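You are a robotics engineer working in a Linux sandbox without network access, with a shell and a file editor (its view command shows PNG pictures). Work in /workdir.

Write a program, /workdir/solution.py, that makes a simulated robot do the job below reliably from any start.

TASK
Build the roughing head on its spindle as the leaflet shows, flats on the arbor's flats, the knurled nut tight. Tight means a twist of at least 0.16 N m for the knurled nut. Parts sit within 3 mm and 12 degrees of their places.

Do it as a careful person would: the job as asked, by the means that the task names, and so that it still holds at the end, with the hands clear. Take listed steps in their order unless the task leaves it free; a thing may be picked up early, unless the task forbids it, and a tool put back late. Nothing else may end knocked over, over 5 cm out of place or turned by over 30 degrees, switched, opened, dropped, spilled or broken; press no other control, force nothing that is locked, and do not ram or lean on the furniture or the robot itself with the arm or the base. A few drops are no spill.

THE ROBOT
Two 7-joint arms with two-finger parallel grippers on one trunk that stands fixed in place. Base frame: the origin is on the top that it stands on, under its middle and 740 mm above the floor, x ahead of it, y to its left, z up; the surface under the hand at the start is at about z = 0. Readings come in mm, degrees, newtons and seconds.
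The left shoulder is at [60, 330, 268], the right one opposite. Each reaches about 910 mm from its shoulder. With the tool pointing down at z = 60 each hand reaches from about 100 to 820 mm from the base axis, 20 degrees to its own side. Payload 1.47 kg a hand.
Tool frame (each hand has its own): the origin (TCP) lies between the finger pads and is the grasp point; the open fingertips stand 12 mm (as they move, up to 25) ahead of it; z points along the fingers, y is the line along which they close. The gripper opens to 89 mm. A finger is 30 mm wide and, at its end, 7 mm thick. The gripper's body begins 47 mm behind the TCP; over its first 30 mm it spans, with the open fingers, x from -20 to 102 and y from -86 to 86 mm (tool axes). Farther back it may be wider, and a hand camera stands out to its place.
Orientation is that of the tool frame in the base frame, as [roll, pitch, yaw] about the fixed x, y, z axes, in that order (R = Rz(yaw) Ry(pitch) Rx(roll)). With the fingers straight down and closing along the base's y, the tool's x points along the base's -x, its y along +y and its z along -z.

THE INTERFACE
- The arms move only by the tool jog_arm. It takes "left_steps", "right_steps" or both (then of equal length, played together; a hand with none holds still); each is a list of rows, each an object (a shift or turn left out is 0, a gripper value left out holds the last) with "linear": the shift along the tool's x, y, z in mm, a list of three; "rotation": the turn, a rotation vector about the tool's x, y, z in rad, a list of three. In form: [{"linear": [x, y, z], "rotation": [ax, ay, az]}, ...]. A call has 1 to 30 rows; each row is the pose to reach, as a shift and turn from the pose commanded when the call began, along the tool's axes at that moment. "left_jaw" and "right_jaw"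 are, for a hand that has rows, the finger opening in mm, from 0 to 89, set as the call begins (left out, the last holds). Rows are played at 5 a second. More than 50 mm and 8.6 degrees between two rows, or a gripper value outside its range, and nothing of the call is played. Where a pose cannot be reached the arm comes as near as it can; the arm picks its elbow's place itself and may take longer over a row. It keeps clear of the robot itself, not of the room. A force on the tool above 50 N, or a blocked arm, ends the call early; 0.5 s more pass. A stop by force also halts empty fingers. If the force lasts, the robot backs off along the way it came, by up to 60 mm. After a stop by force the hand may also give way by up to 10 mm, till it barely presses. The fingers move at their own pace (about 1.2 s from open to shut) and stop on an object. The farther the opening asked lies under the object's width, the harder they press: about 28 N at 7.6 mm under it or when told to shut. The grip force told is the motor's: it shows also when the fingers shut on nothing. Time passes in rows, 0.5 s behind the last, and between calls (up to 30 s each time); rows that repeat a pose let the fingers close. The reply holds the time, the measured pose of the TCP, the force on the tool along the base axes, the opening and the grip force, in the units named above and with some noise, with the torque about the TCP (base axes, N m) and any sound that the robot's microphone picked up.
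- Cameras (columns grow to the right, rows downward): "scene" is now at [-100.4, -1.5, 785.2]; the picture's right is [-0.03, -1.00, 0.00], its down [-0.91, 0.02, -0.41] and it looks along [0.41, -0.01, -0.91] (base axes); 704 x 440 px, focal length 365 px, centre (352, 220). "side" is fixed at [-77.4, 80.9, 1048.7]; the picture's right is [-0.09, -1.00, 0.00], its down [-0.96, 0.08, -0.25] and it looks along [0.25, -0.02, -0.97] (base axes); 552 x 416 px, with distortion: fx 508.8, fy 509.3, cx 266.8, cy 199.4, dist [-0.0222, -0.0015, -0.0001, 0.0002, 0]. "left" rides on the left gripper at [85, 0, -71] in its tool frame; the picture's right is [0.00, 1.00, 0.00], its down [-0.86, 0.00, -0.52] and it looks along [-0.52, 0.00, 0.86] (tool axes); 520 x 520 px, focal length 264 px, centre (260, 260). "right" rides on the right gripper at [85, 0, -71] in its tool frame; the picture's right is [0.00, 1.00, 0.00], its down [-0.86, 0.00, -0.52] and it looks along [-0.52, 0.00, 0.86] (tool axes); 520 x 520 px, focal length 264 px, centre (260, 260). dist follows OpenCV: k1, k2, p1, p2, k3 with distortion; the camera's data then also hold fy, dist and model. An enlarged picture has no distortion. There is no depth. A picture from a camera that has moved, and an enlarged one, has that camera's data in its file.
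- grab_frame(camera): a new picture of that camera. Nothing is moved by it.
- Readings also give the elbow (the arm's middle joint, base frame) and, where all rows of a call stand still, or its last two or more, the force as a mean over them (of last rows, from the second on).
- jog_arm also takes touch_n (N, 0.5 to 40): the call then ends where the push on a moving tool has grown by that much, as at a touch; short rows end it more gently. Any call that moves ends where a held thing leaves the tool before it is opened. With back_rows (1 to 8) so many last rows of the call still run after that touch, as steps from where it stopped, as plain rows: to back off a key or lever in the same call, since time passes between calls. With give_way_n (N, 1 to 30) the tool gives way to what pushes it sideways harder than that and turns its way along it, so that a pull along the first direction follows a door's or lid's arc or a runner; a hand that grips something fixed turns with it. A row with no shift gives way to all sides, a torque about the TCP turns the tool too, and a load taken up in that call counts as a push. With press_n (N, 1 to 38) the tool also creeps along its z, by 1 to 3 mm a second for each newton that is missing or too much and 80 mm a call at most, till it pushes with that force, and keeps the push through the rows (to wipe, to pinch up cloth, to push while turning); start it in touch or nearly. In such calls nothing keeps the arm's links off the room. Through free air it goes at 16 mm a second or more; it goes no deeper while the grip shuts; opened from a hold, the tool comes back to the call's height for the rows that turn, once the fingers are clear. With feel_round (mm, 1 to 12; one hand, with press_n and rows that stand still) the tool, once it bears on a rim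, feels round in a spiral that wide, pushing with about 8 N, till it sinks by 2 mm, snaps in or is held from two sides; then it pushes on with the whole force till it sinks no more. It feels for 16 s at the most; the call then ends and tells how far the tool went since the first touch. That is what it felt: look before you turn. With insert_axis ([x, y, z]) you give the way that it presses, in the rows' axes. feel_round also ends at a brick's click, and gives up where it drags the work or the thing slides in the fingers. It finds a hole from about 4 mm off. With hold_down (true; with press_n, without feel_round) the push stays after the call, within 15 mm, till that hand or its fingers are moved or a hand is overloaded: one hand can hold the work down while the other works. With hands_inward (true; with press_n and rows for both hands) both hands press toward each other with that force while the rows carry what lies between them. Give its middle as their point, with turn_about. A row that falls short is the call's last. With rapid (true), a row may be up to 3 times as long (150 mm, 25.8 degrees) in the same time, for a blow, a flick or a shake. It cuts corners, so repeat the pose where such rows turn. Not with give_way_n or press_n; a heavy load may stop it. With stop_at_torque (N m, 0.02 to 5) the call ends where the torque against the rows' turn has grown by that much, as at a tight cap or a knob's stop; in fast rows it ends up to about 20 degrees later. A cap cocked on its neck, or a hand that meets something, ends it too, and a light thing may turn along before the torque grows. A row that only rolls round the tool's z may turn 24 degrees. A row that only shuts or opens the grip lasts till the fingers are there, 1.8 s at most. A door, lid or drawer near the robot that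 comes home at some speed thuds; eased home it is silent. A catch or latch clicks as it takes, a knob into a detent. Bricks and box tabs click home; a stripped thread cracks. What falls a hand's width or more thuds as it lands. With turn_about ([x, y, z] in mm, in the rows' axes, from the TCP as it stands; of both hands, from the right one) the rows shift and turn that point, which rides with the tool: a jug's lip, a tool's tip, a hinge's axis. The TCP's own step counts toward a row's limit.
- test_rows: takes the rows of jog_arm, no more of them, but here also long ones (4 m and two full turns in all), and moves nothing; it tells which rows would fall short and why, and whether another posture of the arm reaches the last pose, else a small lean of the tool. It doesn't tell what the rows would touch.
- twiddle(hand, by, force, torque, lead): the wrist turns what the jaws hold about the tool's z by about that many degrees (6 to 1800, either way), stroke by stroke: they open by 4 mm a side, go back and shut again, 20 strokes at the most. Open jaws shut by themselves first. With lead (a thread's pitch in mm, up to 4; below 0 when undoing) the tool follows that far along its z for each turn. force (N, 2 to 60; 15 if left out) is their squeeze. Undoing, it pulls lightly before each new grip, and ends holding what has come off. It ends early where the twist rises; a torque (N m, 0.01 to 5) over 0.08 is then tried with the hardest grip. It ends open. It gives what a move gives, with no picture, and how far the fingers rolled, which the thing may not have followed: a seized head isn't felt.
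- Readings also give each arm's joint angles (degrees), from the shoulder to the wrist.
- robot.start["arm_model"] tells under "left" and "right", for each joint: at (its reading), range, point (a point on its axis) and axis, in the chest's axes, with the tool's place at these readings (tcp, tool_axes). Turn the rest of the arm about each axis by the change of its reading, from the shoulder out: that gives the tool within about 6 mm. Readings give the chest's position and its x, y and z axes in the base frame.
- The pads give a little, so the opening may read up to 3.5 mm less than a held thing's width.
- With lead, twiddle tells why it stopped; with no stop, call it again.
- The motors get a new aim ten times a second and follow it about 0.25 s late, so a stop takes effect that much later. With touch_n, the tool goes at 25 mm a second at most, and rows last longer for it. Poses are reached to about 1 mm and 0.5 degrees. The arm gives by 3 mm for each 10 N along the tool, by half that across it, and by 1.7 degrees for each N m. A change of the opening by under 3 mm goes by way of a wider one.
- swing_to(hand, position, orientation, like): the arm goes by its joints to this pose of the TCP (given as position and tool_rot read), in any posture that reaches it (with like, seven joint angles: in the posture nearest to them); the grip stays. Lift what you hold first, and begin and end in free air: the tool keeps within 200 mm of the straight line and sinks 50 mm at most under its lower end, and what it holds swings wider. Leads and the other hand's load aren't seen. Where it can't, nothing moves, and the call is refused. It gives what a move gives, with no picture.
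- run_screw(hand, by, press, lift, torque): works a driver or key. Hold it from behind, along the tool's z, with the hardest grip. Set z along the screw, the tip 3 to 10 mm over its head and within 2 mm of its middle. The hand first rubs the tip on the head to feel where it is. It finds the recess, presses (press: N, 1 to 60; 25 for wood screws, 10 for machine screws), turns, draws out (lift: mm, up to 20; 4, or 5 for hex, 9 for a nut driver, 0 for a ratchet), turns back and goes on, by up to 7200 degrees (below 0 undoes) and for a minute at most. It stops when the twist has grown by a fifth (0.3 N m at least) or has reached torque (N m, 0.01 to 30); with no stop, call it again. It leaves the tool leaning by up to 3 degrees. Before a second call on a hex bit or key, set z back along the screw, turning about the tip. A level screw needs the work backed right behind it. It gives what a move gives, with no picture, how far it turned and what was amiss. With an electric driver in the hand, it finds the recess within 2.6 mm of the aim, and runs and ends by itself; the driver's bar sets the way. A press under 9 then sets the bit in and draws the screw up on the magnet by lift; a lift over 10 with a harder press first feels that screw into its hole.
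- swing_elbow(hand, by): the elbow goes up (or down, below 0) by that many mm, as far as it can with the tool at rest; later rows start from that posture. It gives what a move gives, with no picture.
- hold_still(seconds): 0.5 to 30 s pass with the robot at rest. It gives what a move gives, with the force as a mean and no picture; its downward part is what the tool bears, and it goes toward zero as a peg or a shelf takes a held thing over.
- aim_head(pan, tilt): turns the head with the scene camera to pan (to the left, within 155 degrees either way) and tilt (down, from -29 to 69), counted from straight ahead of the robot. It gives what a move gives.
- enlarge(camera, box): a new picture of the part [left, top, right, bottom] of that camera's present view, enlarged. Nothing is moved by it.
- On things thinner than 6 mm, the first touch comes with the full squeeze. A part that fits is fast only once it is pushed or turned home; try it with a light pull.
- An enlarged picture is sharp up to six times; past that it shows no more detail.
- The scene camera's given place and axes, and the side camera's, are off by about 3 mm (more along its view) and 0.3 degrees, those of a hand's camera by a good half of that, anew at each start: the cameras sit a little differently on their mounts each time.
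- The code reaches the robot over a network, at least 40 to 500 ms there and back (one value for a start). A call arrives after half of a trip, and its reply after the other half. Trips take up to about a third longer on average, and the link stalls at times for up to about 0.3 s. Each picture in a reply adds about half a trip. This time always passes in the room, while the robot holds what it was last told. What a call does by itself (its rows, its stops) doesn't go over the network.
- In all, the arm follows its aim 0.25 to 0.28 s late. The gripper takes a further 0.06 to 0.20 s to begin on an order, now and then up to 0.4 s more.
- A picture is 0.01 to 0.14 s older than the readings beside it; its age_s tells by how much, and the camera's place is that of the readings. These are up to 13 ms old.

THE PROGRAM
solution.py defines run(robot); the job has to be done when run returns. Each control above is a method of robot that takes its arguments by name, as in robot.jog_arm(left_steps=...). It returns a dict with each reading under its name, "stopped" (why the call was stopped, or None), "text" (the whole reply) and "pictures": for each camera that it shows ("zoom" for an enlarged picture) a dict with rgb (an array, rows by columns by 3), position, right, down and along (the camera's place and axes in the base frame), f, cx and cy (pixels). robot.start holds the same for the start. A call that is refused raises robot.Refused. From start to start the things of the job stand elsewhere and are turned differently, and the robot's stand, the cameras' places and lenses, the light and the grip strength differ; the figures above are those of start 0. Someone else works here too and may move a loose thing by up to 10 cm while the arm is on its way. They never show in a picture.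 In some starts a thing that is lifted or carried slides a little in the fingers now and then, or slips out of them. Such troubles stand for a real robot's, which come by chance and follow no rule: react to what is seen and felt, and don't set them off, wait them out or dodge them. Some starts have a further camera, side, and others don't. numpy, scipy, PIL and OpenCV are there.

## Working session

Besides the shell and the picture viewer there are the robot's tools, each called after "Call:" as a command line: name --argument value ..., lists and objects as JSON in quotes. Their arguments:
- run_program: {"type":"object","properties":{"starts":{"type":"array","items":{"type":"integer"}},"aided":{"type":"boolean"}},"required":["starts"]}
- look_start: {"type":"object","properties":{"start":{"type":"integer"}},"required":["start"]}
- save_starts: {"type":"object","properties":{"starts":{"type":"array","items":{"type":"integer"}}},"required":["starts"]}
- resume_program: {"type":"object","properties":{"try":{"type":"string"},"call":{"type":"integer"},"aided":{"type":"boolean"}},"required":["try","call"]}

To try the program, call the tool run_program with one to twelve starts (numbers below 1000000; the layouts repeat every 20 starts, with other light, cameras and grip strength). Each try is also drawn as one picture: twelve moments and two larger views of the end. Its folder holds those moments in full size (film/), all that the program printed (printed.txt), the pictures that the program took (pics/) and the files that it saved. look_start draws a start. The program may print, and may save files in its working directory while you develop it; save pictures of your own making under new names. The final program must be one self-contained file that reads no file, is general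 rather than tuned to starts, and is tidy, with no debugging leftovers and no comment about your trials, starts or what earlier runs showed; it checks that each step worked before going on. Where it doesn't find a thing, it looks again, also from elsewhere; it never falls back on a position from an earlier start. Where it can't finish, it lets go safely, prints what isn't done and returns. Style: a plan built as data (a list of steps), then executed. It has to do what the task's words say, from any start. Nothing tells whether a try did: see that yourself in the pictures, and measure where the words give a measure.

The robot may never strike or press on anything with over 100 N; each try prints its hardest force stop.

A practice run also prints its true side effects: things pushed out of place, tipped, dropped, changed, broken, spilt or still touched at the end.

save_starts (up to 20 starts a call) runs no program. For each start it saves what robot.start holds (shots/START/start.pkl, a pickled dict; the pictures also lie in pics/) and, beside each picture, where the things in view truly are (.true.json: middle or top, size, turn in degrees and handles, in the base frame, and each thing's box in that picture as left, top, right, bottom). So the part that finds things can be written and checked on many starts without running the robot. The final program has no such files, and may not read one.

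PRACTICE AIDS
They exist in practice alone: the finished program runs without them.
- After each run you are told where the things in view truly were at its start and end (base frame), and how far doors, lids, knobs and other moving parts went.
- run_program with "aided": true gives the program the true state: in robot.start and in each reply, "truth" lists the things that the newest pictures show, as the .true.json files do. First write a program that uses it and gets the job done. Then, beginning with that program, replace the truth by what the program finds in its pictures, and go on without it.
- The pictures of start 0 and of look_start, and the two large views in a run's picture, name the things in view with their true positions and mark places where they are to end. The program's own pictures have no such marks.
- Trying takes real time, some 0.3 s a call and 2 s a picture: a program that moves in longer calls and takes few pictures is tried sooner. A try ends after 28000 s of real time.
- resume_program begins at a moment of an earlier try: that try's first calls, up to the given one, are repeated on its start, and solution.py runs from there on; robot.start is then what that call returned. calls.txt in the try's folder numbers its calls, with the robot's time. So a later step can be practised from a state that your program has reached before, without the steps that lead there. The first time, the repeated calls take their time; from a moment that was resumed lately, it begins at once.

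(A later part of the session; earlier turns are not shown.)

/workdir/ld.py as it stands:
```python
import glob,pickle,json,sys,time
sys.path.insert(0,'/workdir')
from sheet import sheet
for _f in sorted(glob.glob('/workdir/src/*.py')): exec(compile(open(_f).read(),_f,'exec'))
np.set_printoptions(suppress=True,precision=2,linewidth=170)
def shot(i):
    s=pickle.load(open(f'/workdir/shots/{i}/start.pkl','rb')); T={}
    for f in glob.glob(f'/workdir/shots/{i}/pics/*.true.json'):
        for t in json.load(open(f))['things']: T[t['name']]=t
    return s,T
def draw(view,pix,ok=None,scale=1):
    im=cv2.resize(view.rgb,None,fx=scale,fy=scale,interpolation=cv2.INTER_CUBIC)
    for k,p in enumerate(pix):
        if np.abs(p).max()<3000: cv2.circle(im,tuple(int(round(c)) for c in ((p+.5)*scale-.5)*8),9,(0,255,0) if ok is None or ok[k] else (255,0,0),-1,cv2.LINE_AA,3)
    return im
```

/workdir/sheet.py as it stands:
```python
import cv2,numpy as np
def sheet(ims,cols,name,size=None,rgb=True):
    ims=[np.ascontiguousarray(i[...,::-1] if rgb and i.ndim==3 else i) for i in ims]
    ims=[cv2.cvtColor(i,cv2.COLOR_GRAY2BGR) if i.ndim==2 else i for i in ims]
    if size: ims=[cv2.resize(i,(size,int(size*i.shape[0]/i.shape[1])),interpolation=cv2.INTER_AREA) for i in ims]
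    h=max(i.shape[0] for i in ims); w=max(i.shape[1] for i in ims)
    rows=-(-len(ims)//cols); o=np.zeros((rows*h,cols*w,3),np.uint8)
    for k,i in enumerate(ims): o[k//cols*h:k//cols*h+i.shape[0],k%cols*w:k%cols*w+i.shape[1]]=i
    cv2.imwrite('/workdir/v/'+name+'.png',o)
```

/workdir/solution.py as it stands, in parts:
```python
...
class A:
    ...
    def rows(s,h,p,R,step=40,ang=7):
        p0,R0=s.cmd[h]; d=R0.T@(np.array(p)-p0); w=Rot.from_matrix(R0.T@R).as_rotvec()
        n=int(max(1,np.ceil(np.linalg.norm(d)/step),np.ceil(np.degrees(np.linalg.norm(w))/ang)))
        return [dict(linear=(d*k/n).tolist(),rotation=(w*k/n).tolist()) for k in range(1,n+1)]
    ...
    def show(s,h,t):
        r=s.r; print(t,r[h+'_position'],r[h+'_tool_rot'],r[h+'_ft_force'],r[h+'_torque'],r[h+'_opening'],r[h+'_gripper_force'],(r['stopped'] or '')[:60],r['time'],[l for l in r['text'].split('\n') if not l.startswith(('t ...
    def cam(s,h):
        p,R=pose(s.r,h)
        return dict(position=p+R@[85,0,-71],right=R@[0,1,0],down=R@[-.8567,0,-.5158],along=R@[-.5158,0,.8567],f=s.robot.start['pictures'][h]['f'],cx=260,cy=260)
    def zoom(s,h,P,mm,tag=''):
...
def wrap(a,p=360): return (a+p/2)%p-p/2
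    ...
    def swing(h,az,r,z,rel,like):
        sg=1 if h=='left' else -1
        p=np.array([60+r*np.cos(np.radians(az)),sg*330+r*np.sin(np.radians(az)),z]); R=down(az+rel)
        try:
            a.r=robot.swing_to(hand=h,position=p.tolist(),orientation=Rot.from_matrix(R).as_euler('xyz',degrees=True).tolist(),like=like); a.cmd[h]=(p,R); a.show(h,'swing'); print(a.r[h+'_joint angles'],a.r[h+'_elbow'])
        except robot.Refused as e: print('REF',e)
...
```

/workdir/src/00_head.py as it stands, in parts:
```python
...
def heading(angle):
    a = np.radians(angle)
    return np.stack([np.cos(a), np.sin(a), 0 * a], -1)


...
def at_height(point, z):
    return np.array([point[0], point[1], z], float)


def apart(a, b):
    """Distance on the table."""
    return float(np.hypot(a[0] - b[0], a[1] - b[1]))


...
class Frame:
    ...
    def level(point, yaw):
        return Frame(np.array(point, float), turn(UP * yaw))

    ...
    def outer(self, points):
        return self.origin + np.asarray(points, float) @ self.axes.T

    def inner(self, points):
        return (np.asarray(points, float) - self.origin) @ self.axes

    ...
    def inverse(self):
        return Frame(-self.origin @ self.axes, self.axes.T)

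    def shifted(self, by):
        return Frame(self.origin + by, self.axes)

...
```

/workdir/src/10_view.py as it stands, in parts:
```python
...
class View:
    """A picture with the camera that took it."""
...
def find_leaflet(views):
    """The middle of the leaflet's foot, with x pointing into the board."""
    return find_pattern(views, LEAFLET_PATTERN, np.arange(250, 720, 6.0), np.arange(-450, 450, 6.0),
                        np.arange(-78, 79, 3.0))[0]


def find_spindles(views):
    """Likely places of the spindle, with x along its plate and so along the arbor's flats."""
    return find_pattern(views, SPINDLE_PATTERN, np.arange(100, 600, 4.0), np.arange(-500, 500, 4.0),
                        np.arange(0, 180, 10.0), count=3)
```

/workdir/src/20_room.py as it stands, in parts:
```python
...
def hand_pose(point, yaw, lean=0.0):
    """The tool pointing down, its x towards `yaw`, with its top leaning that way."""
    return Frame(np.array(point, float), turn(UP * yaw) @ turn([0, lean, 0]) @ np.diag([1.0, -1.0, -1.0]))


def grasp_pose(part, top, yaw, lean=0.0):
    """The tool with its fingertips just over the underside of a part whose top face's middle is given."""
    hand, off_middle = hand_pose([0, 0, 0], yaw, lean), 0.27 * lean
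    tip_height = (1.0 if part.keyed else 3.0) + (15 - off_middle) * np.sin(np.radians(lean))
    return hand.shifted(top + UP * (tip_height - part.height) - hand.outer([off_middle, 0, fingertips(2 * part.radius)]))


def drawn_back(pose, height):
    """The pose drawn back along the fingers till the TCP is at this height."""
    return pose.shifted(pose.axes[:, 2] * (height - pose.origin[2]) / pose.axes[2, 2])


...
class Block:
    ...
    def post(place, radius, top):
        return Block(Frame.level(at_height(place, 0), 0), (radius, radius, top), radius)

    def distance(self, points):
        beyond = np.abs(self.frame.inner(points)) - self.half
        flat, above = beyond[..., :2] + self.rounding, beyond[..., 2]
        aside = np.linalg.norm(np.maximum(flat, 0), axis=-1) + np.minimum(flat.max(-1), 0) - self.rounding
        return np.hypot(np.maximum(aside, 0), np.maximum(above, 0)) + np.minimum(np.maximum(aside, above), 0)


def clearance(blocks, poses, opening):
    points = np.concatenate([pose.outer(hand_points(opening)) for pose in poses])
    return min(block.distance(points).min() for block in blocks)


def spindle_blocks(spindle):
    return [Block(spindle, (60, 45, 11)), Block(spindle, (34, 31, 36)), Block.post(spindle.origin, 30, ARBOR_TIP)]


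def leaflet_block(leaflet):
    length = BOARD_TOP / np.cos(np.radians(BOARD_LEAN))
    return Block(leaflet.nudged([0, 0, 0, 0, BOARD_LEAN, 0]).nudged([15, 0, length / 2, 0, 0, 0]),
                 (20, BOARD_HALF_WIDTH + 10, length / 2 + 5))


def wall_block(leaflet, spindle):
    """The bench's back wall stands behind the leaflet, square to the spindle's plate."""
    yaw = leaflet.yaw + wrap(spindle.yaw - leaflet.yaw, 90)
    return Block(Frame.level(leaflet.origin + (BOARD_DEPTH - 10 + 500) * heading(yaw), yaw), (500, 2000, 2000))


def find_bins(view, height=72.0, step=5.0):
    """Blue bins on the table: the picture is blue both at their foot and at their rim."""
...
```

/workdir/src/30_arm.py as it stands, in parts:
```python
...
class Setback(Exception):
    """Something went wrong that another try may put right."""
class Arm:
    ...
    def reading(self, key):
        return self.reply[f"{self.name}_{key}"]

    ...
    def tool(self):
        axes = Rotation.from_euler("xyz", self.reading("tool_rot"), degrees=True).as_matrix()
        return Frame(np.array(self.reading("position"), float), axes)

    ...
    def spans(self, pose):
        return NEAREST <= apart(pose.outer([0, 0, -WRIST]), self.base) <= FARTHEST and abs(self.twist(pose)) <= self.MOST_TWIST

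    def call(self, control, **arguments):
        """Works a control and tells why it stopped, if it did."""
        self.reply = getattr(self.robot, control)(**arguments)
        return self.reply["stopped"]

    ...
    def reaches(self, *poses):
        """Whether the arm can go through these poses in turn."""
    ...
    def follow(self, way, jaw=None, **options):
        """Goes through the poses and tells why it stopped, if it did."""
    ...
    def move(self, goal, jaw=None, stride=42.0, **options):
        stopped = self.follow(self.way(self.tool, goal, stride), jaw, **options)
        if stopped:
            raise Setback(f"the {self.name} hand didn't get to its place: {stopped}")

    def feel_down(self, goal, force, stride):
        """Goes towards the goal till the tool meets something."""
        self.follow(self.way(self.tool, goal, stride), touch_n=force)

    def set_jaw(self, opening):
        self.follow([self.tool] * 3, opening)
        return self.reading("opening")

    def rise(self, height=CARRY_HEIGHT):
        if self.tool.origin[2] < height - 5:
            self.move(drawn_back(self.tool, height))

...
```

View /workdir/v/a.png

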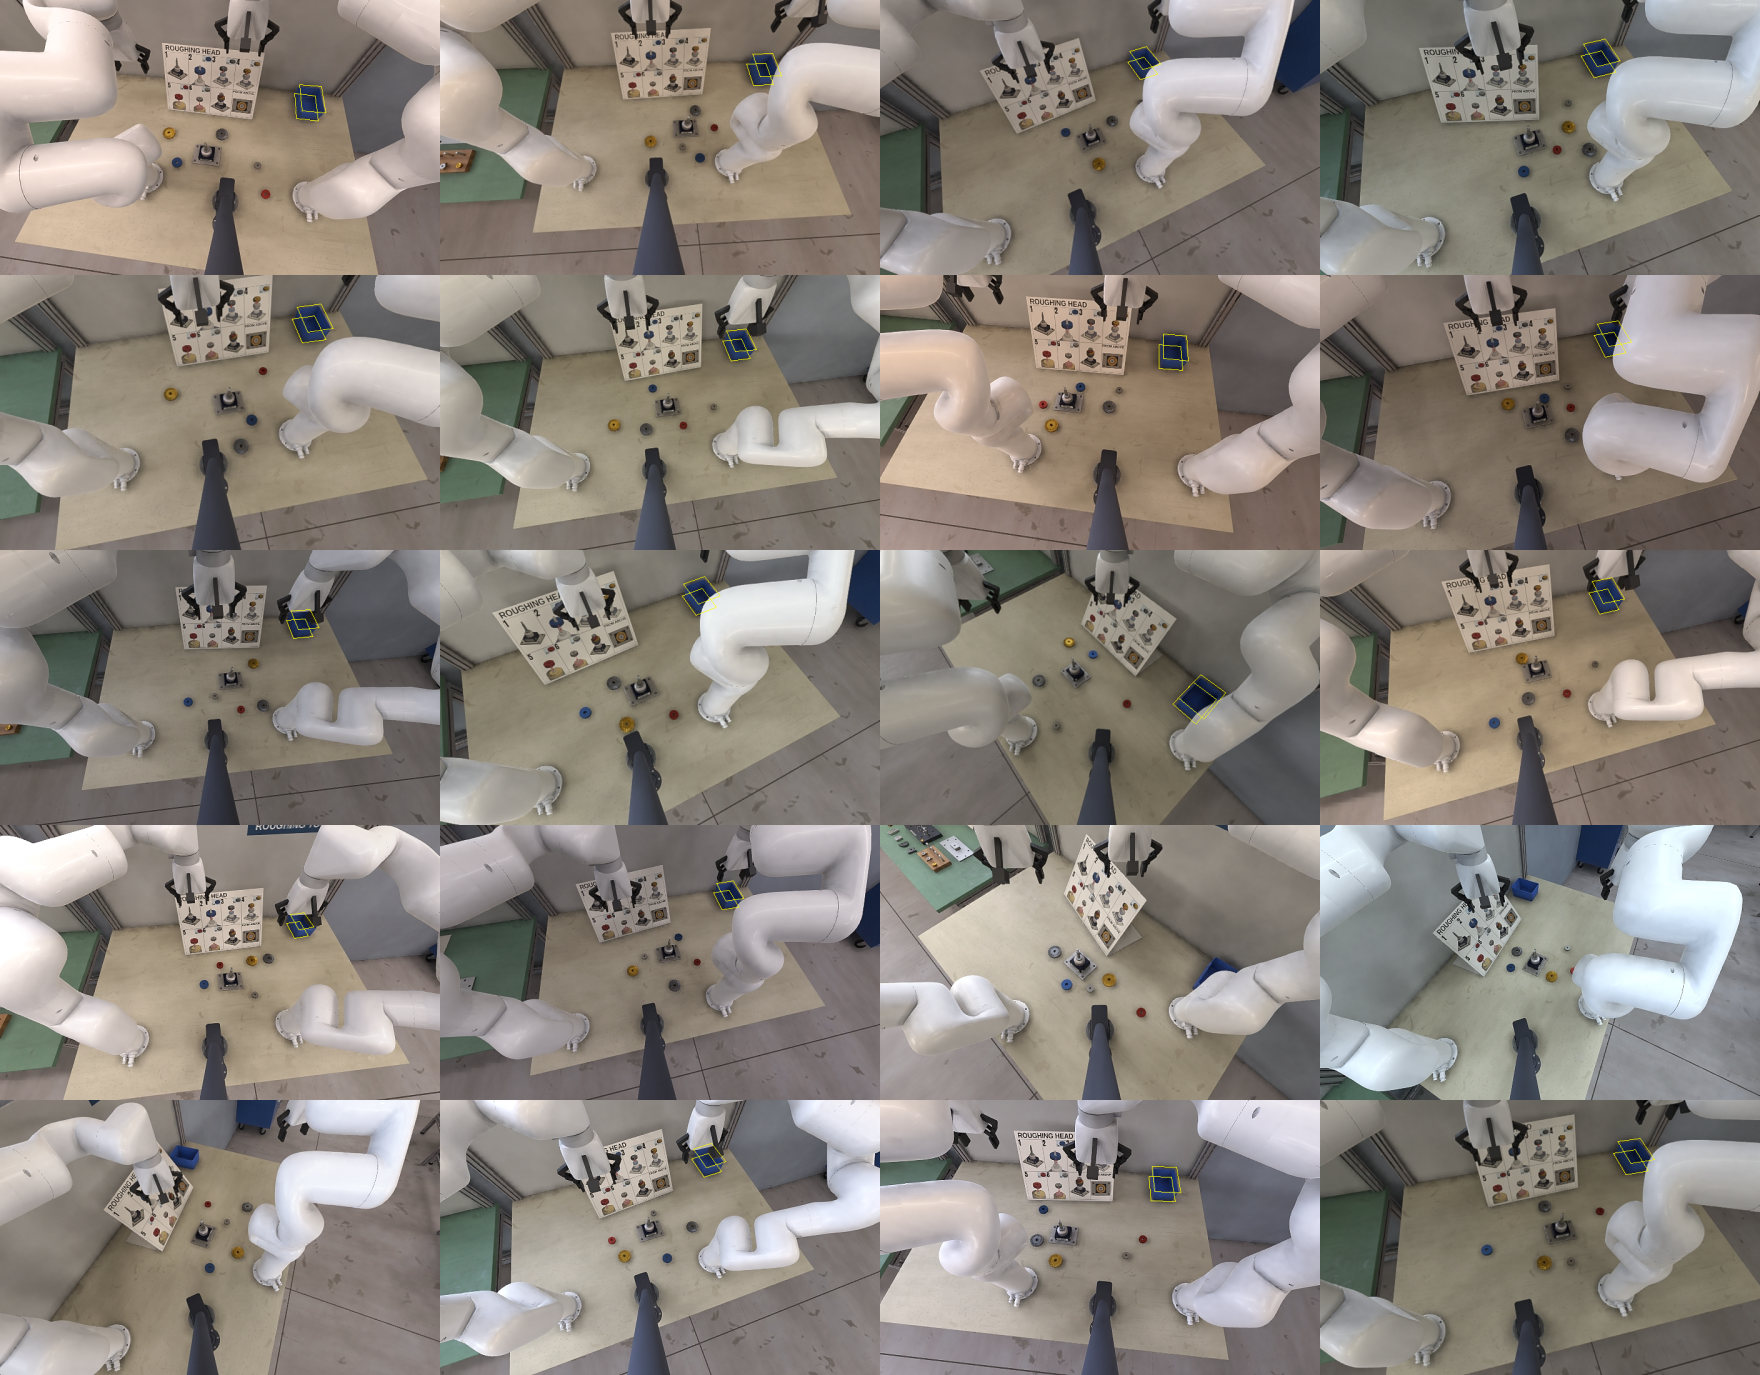

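```bash
cd /workdir; cat > src/40_job.py <<'E'


# ------------------------------------------------------------------ the work

class Job:
    """What is known of the bench, and the things that the robot does on it."""

    def __init__(self, robot):
        self.robot = robot
        self.arms = [Arm(robot, "left"), Arm(robot, "right")]
        self.arm = self.fitter = None       # the arm at work, and the one that builds the head
        self.leaflet = self.spindle = None
        self.furniture = []
        self.places = {}        # the middle of each loose part's top face
        self.mirages = []       # (part, place) where a close look found no such part
        self.held = None        # the part in the hand, and its frame in the tool's
        self.built = []

    # ---- getting about

    def obstacles(self, but=None):
        parts = [Block.post(place, part.radius + 2, part.height) for part, place in self.places.items() if part != but]
        trunk = [Block.post((0, 0), 58, 700), Block(Frame.level([20, 0, 110], 0), (58, 35, 35))]
        return self.furniture + spindle_blocks(self.spindle) + parts + trunk + [Block.post(arm.base, 68, 330) for arm in self.arms]

    def travel(self, goal, jaw=None):
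        """Takes the working hand to a pose at carrying height or above, over the leaflet if need be."""
        arm = self.arm
        arm.rise()
        if clearance(self.furniture, arm.way(arm.tool, goal), 89) < min(15, clearance(self.furniture, [arm.tool, goal], 89) - 1):
            arm.rise(BOARD_TOP + 70)
            arm.move(drawn_back(goal, max(BOARD_TOP + 70, goal.origin[2])))
        arm.move(goal, jaw)

    def use(self, arm):
        """Puts this arm to work, or none, and the other to rest."""
        if self.arm not in (None, arm):
            self.travel(self.arm.rest)
        self.arm = arm

    def rest_arms(self):
        """Brings both arms into their working posture, up and out of the way."""
        for arm in self.arms:
            radius = min(apart(arm.tool.origin, arm.base), 320.0)
            spot = arm.base + radius * heading(arm.azimuth(arm.tool.origin)) + UP * 470
            arm.follow(arm.way(arm.tool, Frame(at_height(arm.tool.origin, max(arm.tool.origin[2], 400)), arm.tool.axes)))
            arm.follow(arm.way(arm.tool, Frame(spot, arm.tool.axes)))
        for arm in self.arms * 2:
            for azimuth in arm.side * np.array([50, 70, 90, 110, 130, 20, 0, -25]):
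                pose = hand_pose(arm.base + 240 * heading(azimuth) + UP * 500, azimuth)
                elbow = arm.base - 190 * heading(azimuth) + UP * 500
                if arm.rest is None and clearance(self.furniture, [pose], 89) > 110 and \
                        min(block.distance(elbow) for block in self.furniture) > 130 and arm.swing(pose):
                    arm.rest = pose
        if any(arm.rest is None for arm in self.arms):
            raise Setback("an arm didn't get into its working posture")

    # ---- finding things

    def head_view(self):
        return View(self.robot.grab_frame(camera="scene")["pictures"]["scene"])

    def head_views(self):
        """Pictures with the head turned this way and that."""
        pan, tilt = self.robot.start["head pan, tilt"]
        views = []
        for aim in ((pan + 35, 55), (pan - 35, 55), (pan, tilt)):
            self.robot.aim_head(pan=float(aim[0]), tilt=float(aim[1]))
            views.append(self.head_view())
        return views

    def hand_views(self):
        """Pictures from both hands, from high over the bench."""
        views = []
        for arm in self.arms:
            for azimuth in arm.side * np.array([20, -25, -65]):
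                pose = hand_pose(arm.base + 380 * heading(azimuth) + UP * 360, azimuth, -12)
                if clearance(self.furniture, [pose], 89) > 30:
                    self.use(arm)
                    if arm.reaches(pose):
                        self.travel(pose, 89)
                        views.append(arm.look())
        return views

    def find_fixtures(self, views):
        score, leaflet = find_leaflet(views)
        spindles = [spindle for fit, spindle in find_spindles(views) if fit > 0.3
                    and leaflet.inner(spindle.origin)[0] < -60
                    and all(apart(spindle.origin, place) > 30 for thing, place in self.mirages if thing is None)]
        if score < 0.4 or not spindles:
            return False
        self.leaflet, self.spindle = leaflet, spindles[0]
        self.furniture = [leaflet_block(leaflet), wall_block(leaflet, self.spindle)]
        return True

    def ruled_out(self, part, grid):
        """Where on the table this part can't lie."""
        def within(place, radius):
            return np.hypot(grid[..., 0] - place[0], grid[..., 1] - place[1]) < radius

        out = within((0, 0), 58) | (np.abs(self.spindle.inner(grid)[..., :2]) < (64, 49)).all(-1)
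        out |= (self.leaflet.inner(grid)[..., 0] > -5) & (np.abs(self.leaflet.inner(grid)[..., 1]) < BOARD_HALF_WIDTH + 15)
        for block in self.furniture[1:]:
            out |= block.distance(grid) < 8
        for arm in self.arms:
            out |= within(arm.base, 75)
        for other, place in self.places.items():
            if part == NUT and other != NUT:
                out |= within(place, other.radius + 5)
        for other, place in self.mirages:
            if other == part:
                out |= within(place, 15)
        return out

    def sight(self, views, parts, least=0.1, **where):
        """Notes where these parts lie, and returns those that don't show."""
        missing = []
        for group in ([part for part in parts if part.keyed], [part for part in parts if not part.keyed]):
            found = sight_parts(views, group, self.ruled_out, **where) if group else {}
            for part, (score, place) in found.items():
                if score < least:
                    missing.append(part)
                else:
                    self.places[part] = at_height(place, part.height)
        return missing

    def search(self, parts):
        """Looks for parts all over the bench, from more and more places."""
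        self.use(None)
        for look in (lambda: [self.head_view()], self.head_views, self.hand_views):
            parts = self.sight(look(), parts)
            if not parts:
                return
        raise Setback(f"the {parts[0].name} is nowhere to be seen")

    def survey(self):
        """Finds the leaflet, the spindle and the parts, and picks the arm that builds the head."""
        views = [View(self.robot.start["pictures"][name]) for name in ("scene", "left", "right")]
        if not self.find_fixtures(views) and not self.find_fixtures(views[1:] + self.head_views()):
            raise Setback("the spindle or the leaflet is nowhere to be seen")
        if any(arm.rest is None for arm in self.arms):
            self.rest_arms()
        views.append(self.head_view())
        self.furniture += find_bins(views[-1])
        missing = self.sight(views, PARTS)
        if missing:
            self.search(missing)

        def burden(arm):
            other = next(other for other in self.arms if other is not arm)
            beyond = sum(apart(place, arm.base) > FARTHEST or apart(place, other.base) < 215 for place in self.places.values())
            return beyond + abs(apart(self.spindle.origin, arm.base) - 430) / 250

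        self.fitter = min(self.arms, key=burden)

    def measure_spindle(self):
        """Looks at the bare spindle from all round, which also tells how the camera sits on the hand."""
        arm, views = self.fitter, []
        self.use(arm)
        for twists in ((-110, -85, -60), (-35, -20), (35, 20), (110, 85, 60)):
            poses = [hand_pose(at_height(self.spindle.origin, 198), arm.azimuth(self.spindle.origin) + twist) for twist in twists]
            pose = next((pose for pose in poses if clearance(self.furniture, [pose], 89) > 20 and arm.reaches(pose)), None)
            if pose:
                self.travel(pose, 89)
                views.append(arm.look(at_height(self.spindle.origin, 45), 92))
        fit = fit_spindle(views, self.spindle) if len(views) > 2 else None
        if fit is None:
            self.mirages.append((None, self.spindle.origin))
            self.use(None)
            self.find_fixtures(self.head_views() + views)
            raise Setback("the spindle didn't show clearly")
        self.spindle, arm.mount = fit

    # ---- picking up and putting down

    def choose_grasp(self, part):
        """The arm, and the yaw and lean of its tool, that take a part from the table with most room to spare."""
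        place, blocks, opening = self.places[part], self.obstacles(but=part), 2 * part.radius + 20
        options = []
        for arm in self.arms:
            for lean in (0, 8, 14, 20, 26):
                for twist in range(-140, 141, 10):
                    yaw = arm.azimuth(place) + twist
                    pose = grasp_pose(part, place, yaw, lean)
                    if arm.spans(pose):
                        room = clearance(blocks, [pose, drawn_back(pose, 100), drawn_back(pose, CARRY_HEIGHT)], opening)
                        cost = (abs(twist) / 30 + max(20 - room, 0) / 2 + max(6 - room, 0) * 3 + lean / 2
                                + 12 * (arm is not self.fitter or lean > 0))
                        options += [(cost, arm, yaw, lean)] * bool(room > -3)
        for _, arm, yaw, lean in sorted(options, key=lambda option: option[0])[:60]:
            pose = grasp_pose(part, place, yaw, lean)
            self.use(arm)
            if arm.reaches(drawn_back(pose, CARRY_HEIGHT), pose):
                return yaw, lean
        self.mirages.append((part, place))
        self.search([part])
        raise Setback(f"no hand gets at the {part.name}")

    def approach(self, part):
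        """Brings a hand just over a part, wherever that now lies. Returns the part's frame and the grasp."""
        misses = []
        for _ in range(8):
            yaw, lean = self.choose_grasp(part)
            arm, place = self.arm, self.places[part]
            self.travel(drawn_back(grasp_pose(part, place, yaw, lean), CARRY_HEIGHT), 2 * part.radius + 20)
            area = (place[0] - 150, place[0] + 150, place[1] - 150, place[1] + 150)
            if self.sight([arm.look(place, 150)], [part], area=area):
                self.search([part])
                continue
            if apart(place, self.places[part]) > 15:
                continue
            place = self.places[part]
            grasp = grasp_pose(part, place, yaw, lean)
            arm.move(drawn_back(grasp, grasp.origin[2] + 50))
            frame = fit_part(arm.look(place, part.face + 16), part, Frame.level(place, 0), 11)
            if frame:
                self.places[part] = frame.origin
                return frame, grasp_pose(part, frame.origin, yaw, lean), lean
            if any(apart(place, miss) < 8 for miss in misses):
                self.mirages.append((part, place))
            misses.append(place)
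            arm.rise()
        raise Setback(f"the {part.name} didn't show clearly")

    def grip(self, part, frame, grasp):
        arm = self.arm
        arm.feel_down(grasp, 7, 8)
        if arm.tool.origin[2] > grasp.origin[2] + 3:
            raise Setback(f"the fingers met something over the {part.name}")
        opening = arm.set_jaw(2 * part.radius - 12)
        if not -4.5 < opening - 2 * part.radius < 2:
            raise Setback(f"the fingers didn't get hold of the {part.name}")
        self.held = part, arm.tool.inverse() @ frame

    def release(self):
        part, self.held = self.held[0], None
        self.arm.set_jaw(2 * part.radius + 16)

    def measure_held(self):
        """Looks how the part sits in the fingers now, and returns its frame in the tool's."""
        arm, (part, frame) = self.arm, self.held
        expected = arm.tool @ frame
        view = arm.look(expected.origin - 3 * UP, part.face + 14)
        found = fit_part(view, part, expected, 7, np.arange(-12, 4.1, 2), (4, 5))
        if found is None:
            raise Setback(f"the {part.name} doesn't show in the fingers")
        self.held = part, arm.lens @ view.told.inverse() @ found
        return self.held[1]

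    def set_down(self):
        """Puts the held part on a free spot where the fitting arm can take it from straight above."""
        arm, (part, frame) = self.arm, self.held
        blocks, options = self.obstacles(but=part), []
        for spot in [self.spindle.origin + radius * heading(angle) for radius in (130, 170, 210) for angle in range(0, 360, 15)]:
            if 270 < apart(spot, self.fitter.base) < 650 and spot[0] > 150 and abs(spot[1]) < 330 \
                    and min(apart(spot, other.base) for other in self.arms) > 260 and self.leaflet.inner(spot)[0] < -90:
                room = min(block.distance(spot) for block in blocks) - part.radius
                for twist in range(-90, 91, 30):
                    spin = arm.azimuth(spot) + twist + frame.yaw * 0
                    pose = Frame.level(at_height(spot, part.height), 0) @ frame.inverse()
                    pose = Frame.level(at_height(spot, part.height), spin - pose.yaw) @ frame.inverse()
                    space = clearance(blocks, [pose], 2 * part.radius + 20)
                    if arm.spans(pose) and space > 5:
                        options.append((apart(spot, arm.tool.origin) / 20 + abs(twist) / 30 - min(room, 50) - min(space, 25), pose))
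        for _, pose in sorted(options, key=lambda option: option[0])[:30]:
            if arm.reaches(drawn_back(pose, CARRY_HEIGHT), pose):
                self.travel(drawn_back(pose, CARRY_HEIGHT))
                arm.move(pose.shifted(UP * 25))
                arm.feel_down(pose.shifted(-UP * 1.0), 4, 3)
                self.places[part] = at_height((arm.tool @ frame).origin, part.height)
                self.release()
                arm.rise()
                return
        raise Setback(f"there is no room to put the {part.name} down")

    def fetch(self, part):
        """Ends with the part in the fitting hand, held from straight above."""
        for _ in range(4):
            frame, grasp, lean = self.approach(part)
            self.grip(part, frame, grasp)
            self.arm.rise()
            if self.arm is self.fitter and not lean:
                return
            self.set_down()
        raise Setback(f"the {part.name} stays out of the fitting arm's reach")

    # ---- building

    def over_arbor(self, height, yaw):
        """The tool's pose that holds the part on the arbor's axis, with its underside at this height."""
        part, frame = self.held
        return Frame.level(at_height(self.spindle.origin, height + part.height), yaw) @ frame.inverse()

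    def held_height(self):
        part, frame = self.held
        return (self.arm.tool @ frame).origin[2] - part.height

    def bring_to_arbor(self, yaws):
        """Holds the part just over the arbor's tip, at the handiest of these yaws, and returns that yaw."""
        arm, height = self.arm, ARBOR_TIP + 26
        yaw = next((yaw for yaw in sorted(yaws, key=lambda yaw: abs(arm.twist(self.over_arbor(height, yaw))))
                    if arm.reaches(self.over_arbor(height, yaw), self.over_arbor(self.held[0].seat, yaw))), None)
        if yaw is None:
            raise Setback("the arm can't turn the part to fit the arbor")
        self.travel(self.over_arbor(height, yaw))
        before = self.held[1]
        frame = self.measure_held()
        yaw += 180 * round(wrap((before.inverse() @ frame).yaw) / 180) if self.held[0].keyed else (before.inverse() @ frame).yaw
        arm.move(self.over_arbor(ARBOR_TIP + 3, yaw))
        return yaw

    def seat(self, part):
        self.fetch(part)
        arm = self.arm
        yaw = self.bring_to_arbor([self.spindle.yaw, self.spindle.yaw + 180])
        for tweak in (0, 0, 4, -4, 8, -8):
            arm.move(self.over_arbor(max(self.held_height() - 20, self.held_height() + 1), yaw + tweak))
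            arm.feel_down(self.over_arbor(SHOULDER - 5, yaw + tweak), 5, 2)
            if self.held_height() > SHOULDER - 3:
                arm.follow([arm.tool] * 3, press_n=8, feel_round=2.5)
            if self.held_height() < SHOULDER - 3:
                break
        else:
            raise Setback(f"the {part.name} doesn't go over the arbor's flats")
        for _ in range(3):
            if self.held_height() > part.seat + 1:
                arm.feel_down(arm.tool.shifted(UP * (part.seat - 2.5 - self.held_height())), 10, 3)
        self.release()
        del self.places[part]
        arm.rise()
        arm.look(at_height(self.spindle.origin, 110), 40)

    def screw_on(self):
        self.fetch(NUT)
        arm = self.arm
        yaw = self.bring_to_arbor([self.over_arbor(0, 0).yaw * -1 + arm.azimuth(self.spindle.origin) + 70])
        arm.feel_down(self.over_arbor(NUT.seat, yaw), 5, 2)
        arm.look(at_height(self.spindle.origin, 135), 30)
        height = self.held_height()
        arm.follow([self.over_arbor(height, yaw - k * 7) for k in range(1, 21)], press_n=5)
        self.release()
        frame = fit_part(arm.look(at_height(self.spindle.origin, 138), 32), NUT,
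                         Frame.level(at_height(self.spindle.origin, 140), 0), 1.5, np.arange(-8, 12, 0.7), (4, 3))
        arm.move(grasp_pose(NUT, at_height(self.spindle.origin, frame.origin[2]), arm.azimuth(self.spindle.origin) + 45))
        for _ in range(3):
            stopped = arm.call("twiddle", hand=arm.name, by=1800, force=15, torque=0.28, lead=1.25)
            fit_part(arm.look(at_height(self.spindle.origin, 138), 32), NUT,
                     Frame.level(at_height(self.spindle.origin, 140), 0), 1.5, np.arange(-8, 12, 0.7), (4, 3))
            if stopped:
                break
        arm.set_jaw(50)
        arm.rise()

    def recover(self):
        if self.held:
            self.release()
        self.arm.set_jaw(max(self.arm.reading("opening"), 70))
        self.arm.rise()
E
cat > src/50_run.py <<'E'


def run(robot):
    job = Job(robot)
    for action, arguments in [(job.survey, ()), (job.measure_spindle, ())] + [(job.seat, (part,)) for part in PARTS[:4]] + [(job.screw_on, ())]:
        for attempt in range(3):
            try:
                action(*arguments)
                break
            except Setback as setback:
                print("SETBACK", setback)
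                job.recover()
        else:
            return
    job.use(None)
E
cat > devhook.py <<'E'


# ================= DEV
import pickle, time, traceback
np.set_printoptions(suppress=True, precision=2, linewidth=200)
LOG = []
_vi = View.__init__
def _view_init(self, picture, mount=np.zeros(6)):
    _vi(self, picture, mount); self.pic, self.mnt = {k: v for k, v in picture.items() if k != 'rgb'}, mount
    self.pic['jpg'] = cv2.imencode('.png', self.rgb)[1]
View.__init__ = _view_init
def _pk(a):
    if isinstance(a, View): return ('view', a.pic, a.mnt)
    if isinstance(a, Frame): return ('frame', a.origin, a.axes)
    if isinstance(a, Part): return ('part', a.name)
    if isinstance(a, (list, tuple)): return [_pk(b) for b in a]
    return None if callable(a) else a
def _fr(f): return None if f is None else '%s yaw %.1f tilt %s' % (f.origin, f.yaw, np.degrees(f.axes[:2, 2]))
_fp, _fs, _sp = fit_part, fit_spindle, sight_parts
def fit_part(view, part, *a, **k):
    r = _fp(view, part, *a, **k); LOG.append(('fit_part', _pk([view, part, *a]), k, _pk(r))); G, o, met, sup = fit_part.last
    print('   FIT#%d' % (len(LOG) - 1), part.name, _fr(r), 'met %.2f %.2f sup %.2f' % (met[:48].mean(), met[48:].mean(), sup), '' if r else _fr(G)); return r
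def fit_spindle(*a):
    r = _fs(*a); LOG.append(('fit_spindle', _pk(a), {}, _pk(r))); x, m, _ = fit_spindle.last
    print('   SPINDLE#%d' % (len(LOG) - 1), _fr(a[1]), x, np.array([k.mean() for k in m])); return r
def sight_parts(views, parts, ruled, **k):
    r = _sp(views, parts, ruled, **k); LOG.append(('sight', _pk([views, parts]), k, None))
    print('   SIGHT#%d' % (len(LOG) - 1), *['%s %.2f %s' % (p.name[:5], s, q[:2]) for p, (s, q) in r.items()]); return r
_call = Arm.call
N = [0]
def _dev_call(self, control, **a):
    t0 = self.tool; r = _call(self, control, **a); rows = a.get(self.name + '_steps'); err = ''
    if rows:
        g = t0.outer(rows[-1]['linear']); err = 'err %s' % (self.tool.origin - g)
    extra = [l for l in self.reply['text'].split('\n') if l and not l.startswith(('time', 'left', 'right', 'chest', 'head', 'stopped'))]
    print('  %5.1f %s %s n%d' % (self.reply['time'], self.name[0], control[:5], len(rows or ())), {k.replace(self.name + '_', ''): (round(v, 1) if isinstance(v, float) else v) for k, v in a.items() if not isinstance(v, (list, str))},
          self.tool.origin, 'tw%.0f' % self.twist(self.tool), err, 'F', self.reading('ft_force'), 'Tz', self.reading('torque')[2], 'o', self.reading('opening'), (r or '').replace('the force on the tool changed by as much as was asked; the commanded pose now lies on the row\'s line, as far along as the tool got', 'TOUCH'), *extra)
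    return r
Arm.call = _dev_call
_re = Arm.reaches
def _dev_reaches(self, *p):
    r = _re(self, *p)
    if not r: print('   unreachable', self.name, p[-1].origin, 'tw%.0f' % self.twist(p[-1]), 'lean%.0f' % np.degrees(np.arccos(-p[-1].axes[2, 2])))
    return r
Arm.reaches = _dev_reaches
def _trace(name):
    f = getattr(Job, name)
    def g(self, *a, **k):
        print('>', name, *[getattr(x, 'name', '') for x in a]); r = f(self, *a, **k)
        if name == 'choose_grasp': print('   grasp', self.arm.name, r)
        if name == 'measure_held': print('   held', r.origin, 'tilt', np.degrees(r.axes[:2, 2]))
        return r
    setattr(Job, name, g)
for _n in 'survey measure_spindle search choose_grasp grip measure_held set_down seat screw_on recover tighten inspect'.split():
    if hasattr(Job, _n): _trace(_n)
_run = run
def run(robot):
    try: _run(robot)
    except Exception: print(traceback.format_exc())
    finally: pickle.dump(LOG, open('log.pkl', 'wb')); print('cpu', time.process_time())
E
cat > build.sh <<'E'
#!/bin/bash
cd /workdir
if [ "$1" = final ]; then cat src/*.py | grep -v '# DEV$' > solution.py; else cat src/*.py devhook.py > solution.py; fi
python -c "import ast;ast.parse(open('solution.py').read())" && wc -l solution.py
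E
chmod +x build.sh; ./build.sh
```

```text
1080 solution.py
```

Call:
run_program --starts '[0]'

```text
start 0: the program ran to its end; ended at 54 s after 35 calls; force stops 0; side effects: none; picture: runs/011_start0/film.png
truly, at the start (base frame, mm): back flange middle [139.0, 224.0, 6.0], turned -109.0 degrees; steel wire wheel middle [299.0, 47.0, 7.0], turned -162.0 degrees; brass wire wheel middle [275.0, 293.0, 7.0], turned -64.0 degrees; front flange middle [51.0, -160.0, 6.0], turned 101.0 degrees; knurled nut middle [166.0, -123.0, 8.0], turned 132.0 degrees; leaflet middle [497.0, 119.0, 133.0], turned -91.0 degrees
truly, at the end (base frame, mm): back flange middle [139.0, 224.0, 6.0], turned -109.0 degrees; steel wire wheel middle [299.0, 47.0, 7.0], turned -162.0 degrees; brass wire wheel middle [275.0, 293.0, 7.0], turned -64.0 degrees; front flange middle [51.0, -160.0, 6.0], turned 101.0 degrees; knurled nut middle [166.0, -123.0, 8.0], turned 132.0 degrees
able right [141.03 223.45  26.66] tw-110 lean8
   unreachable right [144.12 224.13  28.97] tw-80 lean26
   unreachable right [141.84 223.01  27.72] tw-110 lean14
   unreachable right [142.07 223.7   27.72] tw-90 lean14
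   unreachable right [141.99 223.35  27.72] tw-100 lean14
   unreachable right [144.08 223.41  28.97] tw-90 lean26
   unreachable right [140.62 223.    26.66] tw-140 lean8
   unreachable right [143.03 223.56  28.49] tw-90 lean20
   unreachable right [142.7  222.55  28.49] tw-110 lean20
> search 
   51.0 r jog_a n24 {} [ 284.3 -349.3  415.7] tw31 err [ 0.1  -1.49  0.18] F [0.8, 0.4, 0.3] Tz 0.0 o 88.9 
   54.0 r jog_a n12 {} [ 214.  -512.1  502.2] tw-1 err [-0.17  1.85  2.2 ] F [0.2, -0.5, -0.2] Tz -0.03 o 88.9 
   SIGHT#3 back  0.14 [ 480. -426.]
SETBACK no hand gets at the back flange
> recover
Traceback (most recent call last):
  File "solution.py", line 1013, in run
    action(*arguments)
    ~~~~~~^^^^^^^^^^^^
  File "solution.py", line 1069, in g
    print('>', name, *[getattr(x, 'name', '') for x in a]); r = f(self, *a, **k)
                                                                ~^^^^^^^^^^^^^^^
  File "solution.py", line 960, in seat
    self.fetch(part)
    ~~~~~~~~~~^^^^^^
  File "solution.py", line 926, in fetch
    frame, grasp, lean = self.approach(part)
                         ~~~~~~~~~~~~~^^^^^^
  File "solution.py", line 850, in approach
    yaw, lean = self.choose_grasp(part)
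                ~~~~~~~~~~~~~~~~~^^^^^^
  File "solution.py", line 1069, in g
    print('>', name, *[getattr(x, 'name', '') for x in a]); r = f(self, *a, **k)
                                                                ~^^^^^^^^^^^^^^^
  File "solution.py", line 844, in choose_grasp
    raise Setback(f"no hand gets at the {part.name}")
<run_path>.Setback: no hand gets at the back flange

During handling of the above exception, another exception occurred:

Traceback (most recent call last):
  File "solution.py", line 1078, in run
    try: _run(robot)
         ~~~~^^^^^^^
  File "solution.py", line 1017, in run
    job.recover()
    ~~~~~~~~~~~^^
  File "solution.py", line 1069, in g
    print('>', name, *[getattr(x, 'name', '') for x in a]); r = f(self, *a, **k)
                                                                ~^^^^^^^^^^^^^^^
  File "solution.py", line 1004, in recover
    self.arm.set_jaw(max(self.arm.reading("opening"), 70))
    ^^^^^^^^^^^^^^^^
AttributeError: 'NoneType' object has no attribute 'set_jaw'

cpu 18.793896809
```

```bash
cd /workdir; grep -v unreachable runs/011_start0/printed.txt | head -36 | cut -c1-200; grep unreachable runs/011_start0/printed.txt | awk '{print $2}' | sort | uniq -c; wc -l src/*
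```

```text
> survey
    7.5 l jog_a n2 {} [343.4 310.9 400.2] tw-176 err [0.2 0.4 0.2] F [-0.1, 0.2, -0.6] Tz 0.02 o 88.9 
    8.5 l jog_a n2 {} [341.3 309.2 470.2] tw-176 err [-1.9 -1.3  0.2] F [0.0, 0.5, 0.4] Tz -0.02 o 88.9 
    9.3 r jog_a n1 {} [317.9 -39.6 403.3] tw132 err [ 0.  -0.1  0. ] F [0.3, 0.4, -0.2] Tz -0.01 o 88.9 
   10.5 r jog_a n3 {} [272.7 -91.2 470.4] tw132 err [ 0.35 -0.4   0.4 ] F [0.3, -0.1, 0.3] Tz -0.03 o 88.9 
   14.3 l swing n0 {} [214.5 513.8 500.2] tw0  F [0.8, 0.3, 0.6] Tz -0.01 o 88.9 
   17.7 r swing n0 {} [ 213.5 -514.5  500.3] tw0  F [0.0, 0.0, -0.6] Tz -0.03 o 88.9 
   SIGHT#0 back  3.03 [140. 224.] steel 4.13 [298.  48.] brass 4.06 [276. 294.] front 1.61 [  50. -160.]
   SIGHT#1 knurl 2.35 [ 168. -122.]
> measure_spindle
   30.5 r jog_a n18 {'jaw': 89.0} [192.5 100.2 200.5] tw-110 err [0.5 0.2 2.5] F [-0.7, -0.5, 1.4] Tz 0.0 o 88.9 
   34.6 r jog_a n12 {'jaw': 89.0} [189.9 101.4 196.5] tw-35 err [-2.1  1.4 -1.5] F [-0.7, -0.4, 0.4] Tz 0.01 o 88.9 
   37.7 r jog_a n11 {'jaw': 89.0} [191.5  99.8 198.3] tw35 err [-0.5 -0.2  0.3] F [-0.1, 0.1, 0.9] Tz 0.0 o 88.9 
   40.9 r jog_a n12 {'jaw': 89.0} [192.2 100.9 198.3] tw110 err [0.2 0.9 0.3] F [0.0, -1.0, 0.4] Tz 0.01 o 88.9 
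   SPINDLE#2 [192. 100.   0.] yaw 90.0 tilt [0. 0.] [189.74 100.73  89.87  -1.29   0.62  -1.53   0.22  -0.04  -0.07] [0.98 0.97 0.95 0.97]
> seat back flange
> choose_grasp back flange
> search 
   51.0 r jog_a n24 {} [ 284.3 -349.3  415.7] tw31 err [ 0.1  -1.49  0.18] F [0.8, 0.4, 0.3] Tz 0.0 o 88.9 
   54.0 r jog_a n12 {} [ 214.  -512.1  502.2] tw-1 err [-0.17  1.85  2.2 ] F [0.2, -0.5, -0.2] Tz -0.03 o 88.9 
   SIGHT#3 back  0.14 [ 480. -426.]
SETBACK no hand gets at the back flange
> recover
Traceback (most recent call last):
  File "solution.py", line 1013, in run
    action(*arguments)
    ~~~~~~^^^^^^^^^^^^
  File "solution.py", line 1069, in g
    print('>', name, *[getattr(x, 'name', '') for x in a]); r = f(self, *a, **k)
                                                                ~^^^^^^^^^^^^^^^
  File "solution.py", line 960, in seat
    self.fetch(part)
    ~~~~~~~~~~^^^^^^
  File "solution.py", line 926, in fetch
    frame, grasp, lean = self.approach(part)
                         ~~~~~~~~~~~~~^^^^^^
```

```bash
cd /workdir; cat > t6.py <<'E'
from ld import *
import os
class R: pass
def job_for(i):
    s,T=shot(i); r=R(); r.start=s; j=Job(r)
    f=f'v/fix{i}.pkl'
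    if not os.path.exists(f):
        j.find_fixtures([View(s['pictures'][n]) for n in ('scene','left','right')]); pickle.dump([(k.origin,k.axes) for k in (j.leaflet,j.spindle)],open(f,'wb'))
    j.leaflet,j.spindle=[Frame(*k) for k in pickle.load(open(f,'rb'))]
    j.furniture=[leaflet_block(j.leaflet),wall_block(j.leaflet,j.spindle)]+find_bins(View(s['pictures']['scene']))
    j.places={p:at_height(T[p.name]['centre'],p.height) for p in PARTS}
    return j
if __name__=='__main__':
  for i in range(20):
    j=job_for(i)
    for p in PARTS:
        place=j.places[p]; arm=min(j.arms,key=lambda a:apart(a.base,place)); r=apart(arm.base,place)
        if r<228:
            B=j.obstacles(but=p); nat=[];fl=[]
            for lean in (0,8,14,20,26,32):
                for tw in range(-140,141,10):
                    g=grasp_pose(p,place,arm.azimuth(place)+tw,lean); w=apart(g.outer([0,0,-WRIST]),arm.base)
                    if w<138: continue
                    room=clearance(B,[g,drawn_back(g,100),drawn_back(g,185)],2*p.radius+20)
                    if w>=218: nat.append((round(min(room,20)),-lean,tw))
                    if abs(tw)<=40 and lean<=14: fl.append((round(min(room,20)),-lean,tw))
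            print(i,arm.name[0],p.name[:5],round(r),'nat',max(nat),'flip',max(fl),'***' if max(nat)[0]<8 else '')
        del j.places[p]
E
python t6.py
```

```text
0 l back  132 nat (5, -26, 50) flip (10, -8, 30) ***
0 l brass 218 nat (20, 0, 140) flip (20, 0, 40) 
0 r front 170 nat (16, -32, 90) flip (10, 0, -40) 
1 r back  132 nat (12, -20, -10) flip (20, -8, 0) 
1 r front 181 nat (20, -14, 0) flip (20, 0, 20) 
1 r knurl 222 nat (20, 0, 120) flip (-8, 0, -30) 
2 r brass 222 nat (20, 0, 140) flip (13, 0, -20) 
3 r steel 124 nat (16, -26, -40) flip (20, -8, 10) 
3 r front 212 nat (8, -32, -100) flip (-1, 0, -40) 
4 r back  177 nat (0, -32, -90) flip (10, 0, 30) ***
4 r steel 217 nat (-8, -20, -100) flip (-25, 0, 10) ***
4 r knurl 176 nat (20, -14, 50) flip (20, 0, 40) 
5 r front 212 nat (8, -8, 70) flip (5, 0, 30) 
5 r knurl 198 nat (20, -8, 60) flip (20, 0, 40) 
6 l brass 137 nat (5, -32, -60) flip (2, -8, -30) ***
6 l front 205 nat (20, -20, 90) flip (-1, 0, -20) 
7 r steel 165 nat (18, -20, 60) flip (20, 0, 40) 
8 r steel 121 nat (15, -26, 30) flip (20, -14, 20) 
8 r front 213 nat (19, -8, -20) flip (20, 0, 0) 
9 r front 161 nat (14, -14, -10) flip (20, 0, 30) 
10 l knurl 141 nat (20, -20, 30) flip (20, -8, 30) 
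11 l back  211 nat (20, -14, 90) flip (11, 0, 20) 
11 r front 159 nat (20, -20, 30) flip (20, 0, 30) 
11 r knurl 197 nat (20, -8, 50) flip (20, 0, 40) 
12 r knurl 192 nat (20, -20, -80) flip (19, 0, -40) 
13 r steel 215 nat (20, -8, 30) flip (20, 0, 30) 
13 r front 204 nat (20, -8, 0) flip (20, 0, 40) 
14 r front 170 nat (20, -26, -60) flip (20, 0, -40) 
15 r front 186 nat (20, -8, 20) flip (20, 0, 40) 
16 r brass 153 nat (20, -20, 40) flip (20, 0, 30) 
17 r back  207 nat (20, -8, -50) flip (20, 0, 0) 
17 r steel 184 nat (20, -8, 10) flip (20, 0, 40) 
18 l steel 192 nat (20, -20, 80) flip (5, 0, 30) 
18 l brass 157 nat (12, -20, -50) flip (14, 0, -40) 
19 r knurl 188 nat (20, -14, 60) flip (20, 0, 40) 
```

```bash
cd /workdir; ls runs/011_start0/film runs/011_start0/pics | head -50 | tr '\n' ' '; python - <<'E'
from ld import *
import glob
f=sorted(glob.glob('runs/011_start0/film/*.png'))
ims=[cv2.imread(f[k])[...,::-1] for k in (2,6,7,8)]
print(ims[0].shape)
sheet(ims,2,'a',size=800)
E
```

```text
runs/011_start0/film: 00_0s.png 01_8s.png 02_14s.png 03_18s.png 04_24s.png 05_31s.png 06_31s.png 07_38s.png 08_44s.png 09_51s.png 10_54s.png 11_54s.png  runs/011_start0/pics: 000_left.json 000_left.png 000_right.json 000_right.png 000_scene.json 000_scene.png 000_side.json 000_side.png 009_scene.json 009_scene.png 014_zoom.json 014_zoom.png 017_zoom.json 017_zoom.png 021_zoom.json 021_zoom.png 024_zoom.json 024_zoom.png 042_scene.json 042_scene.png (400, 640, 3)
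```

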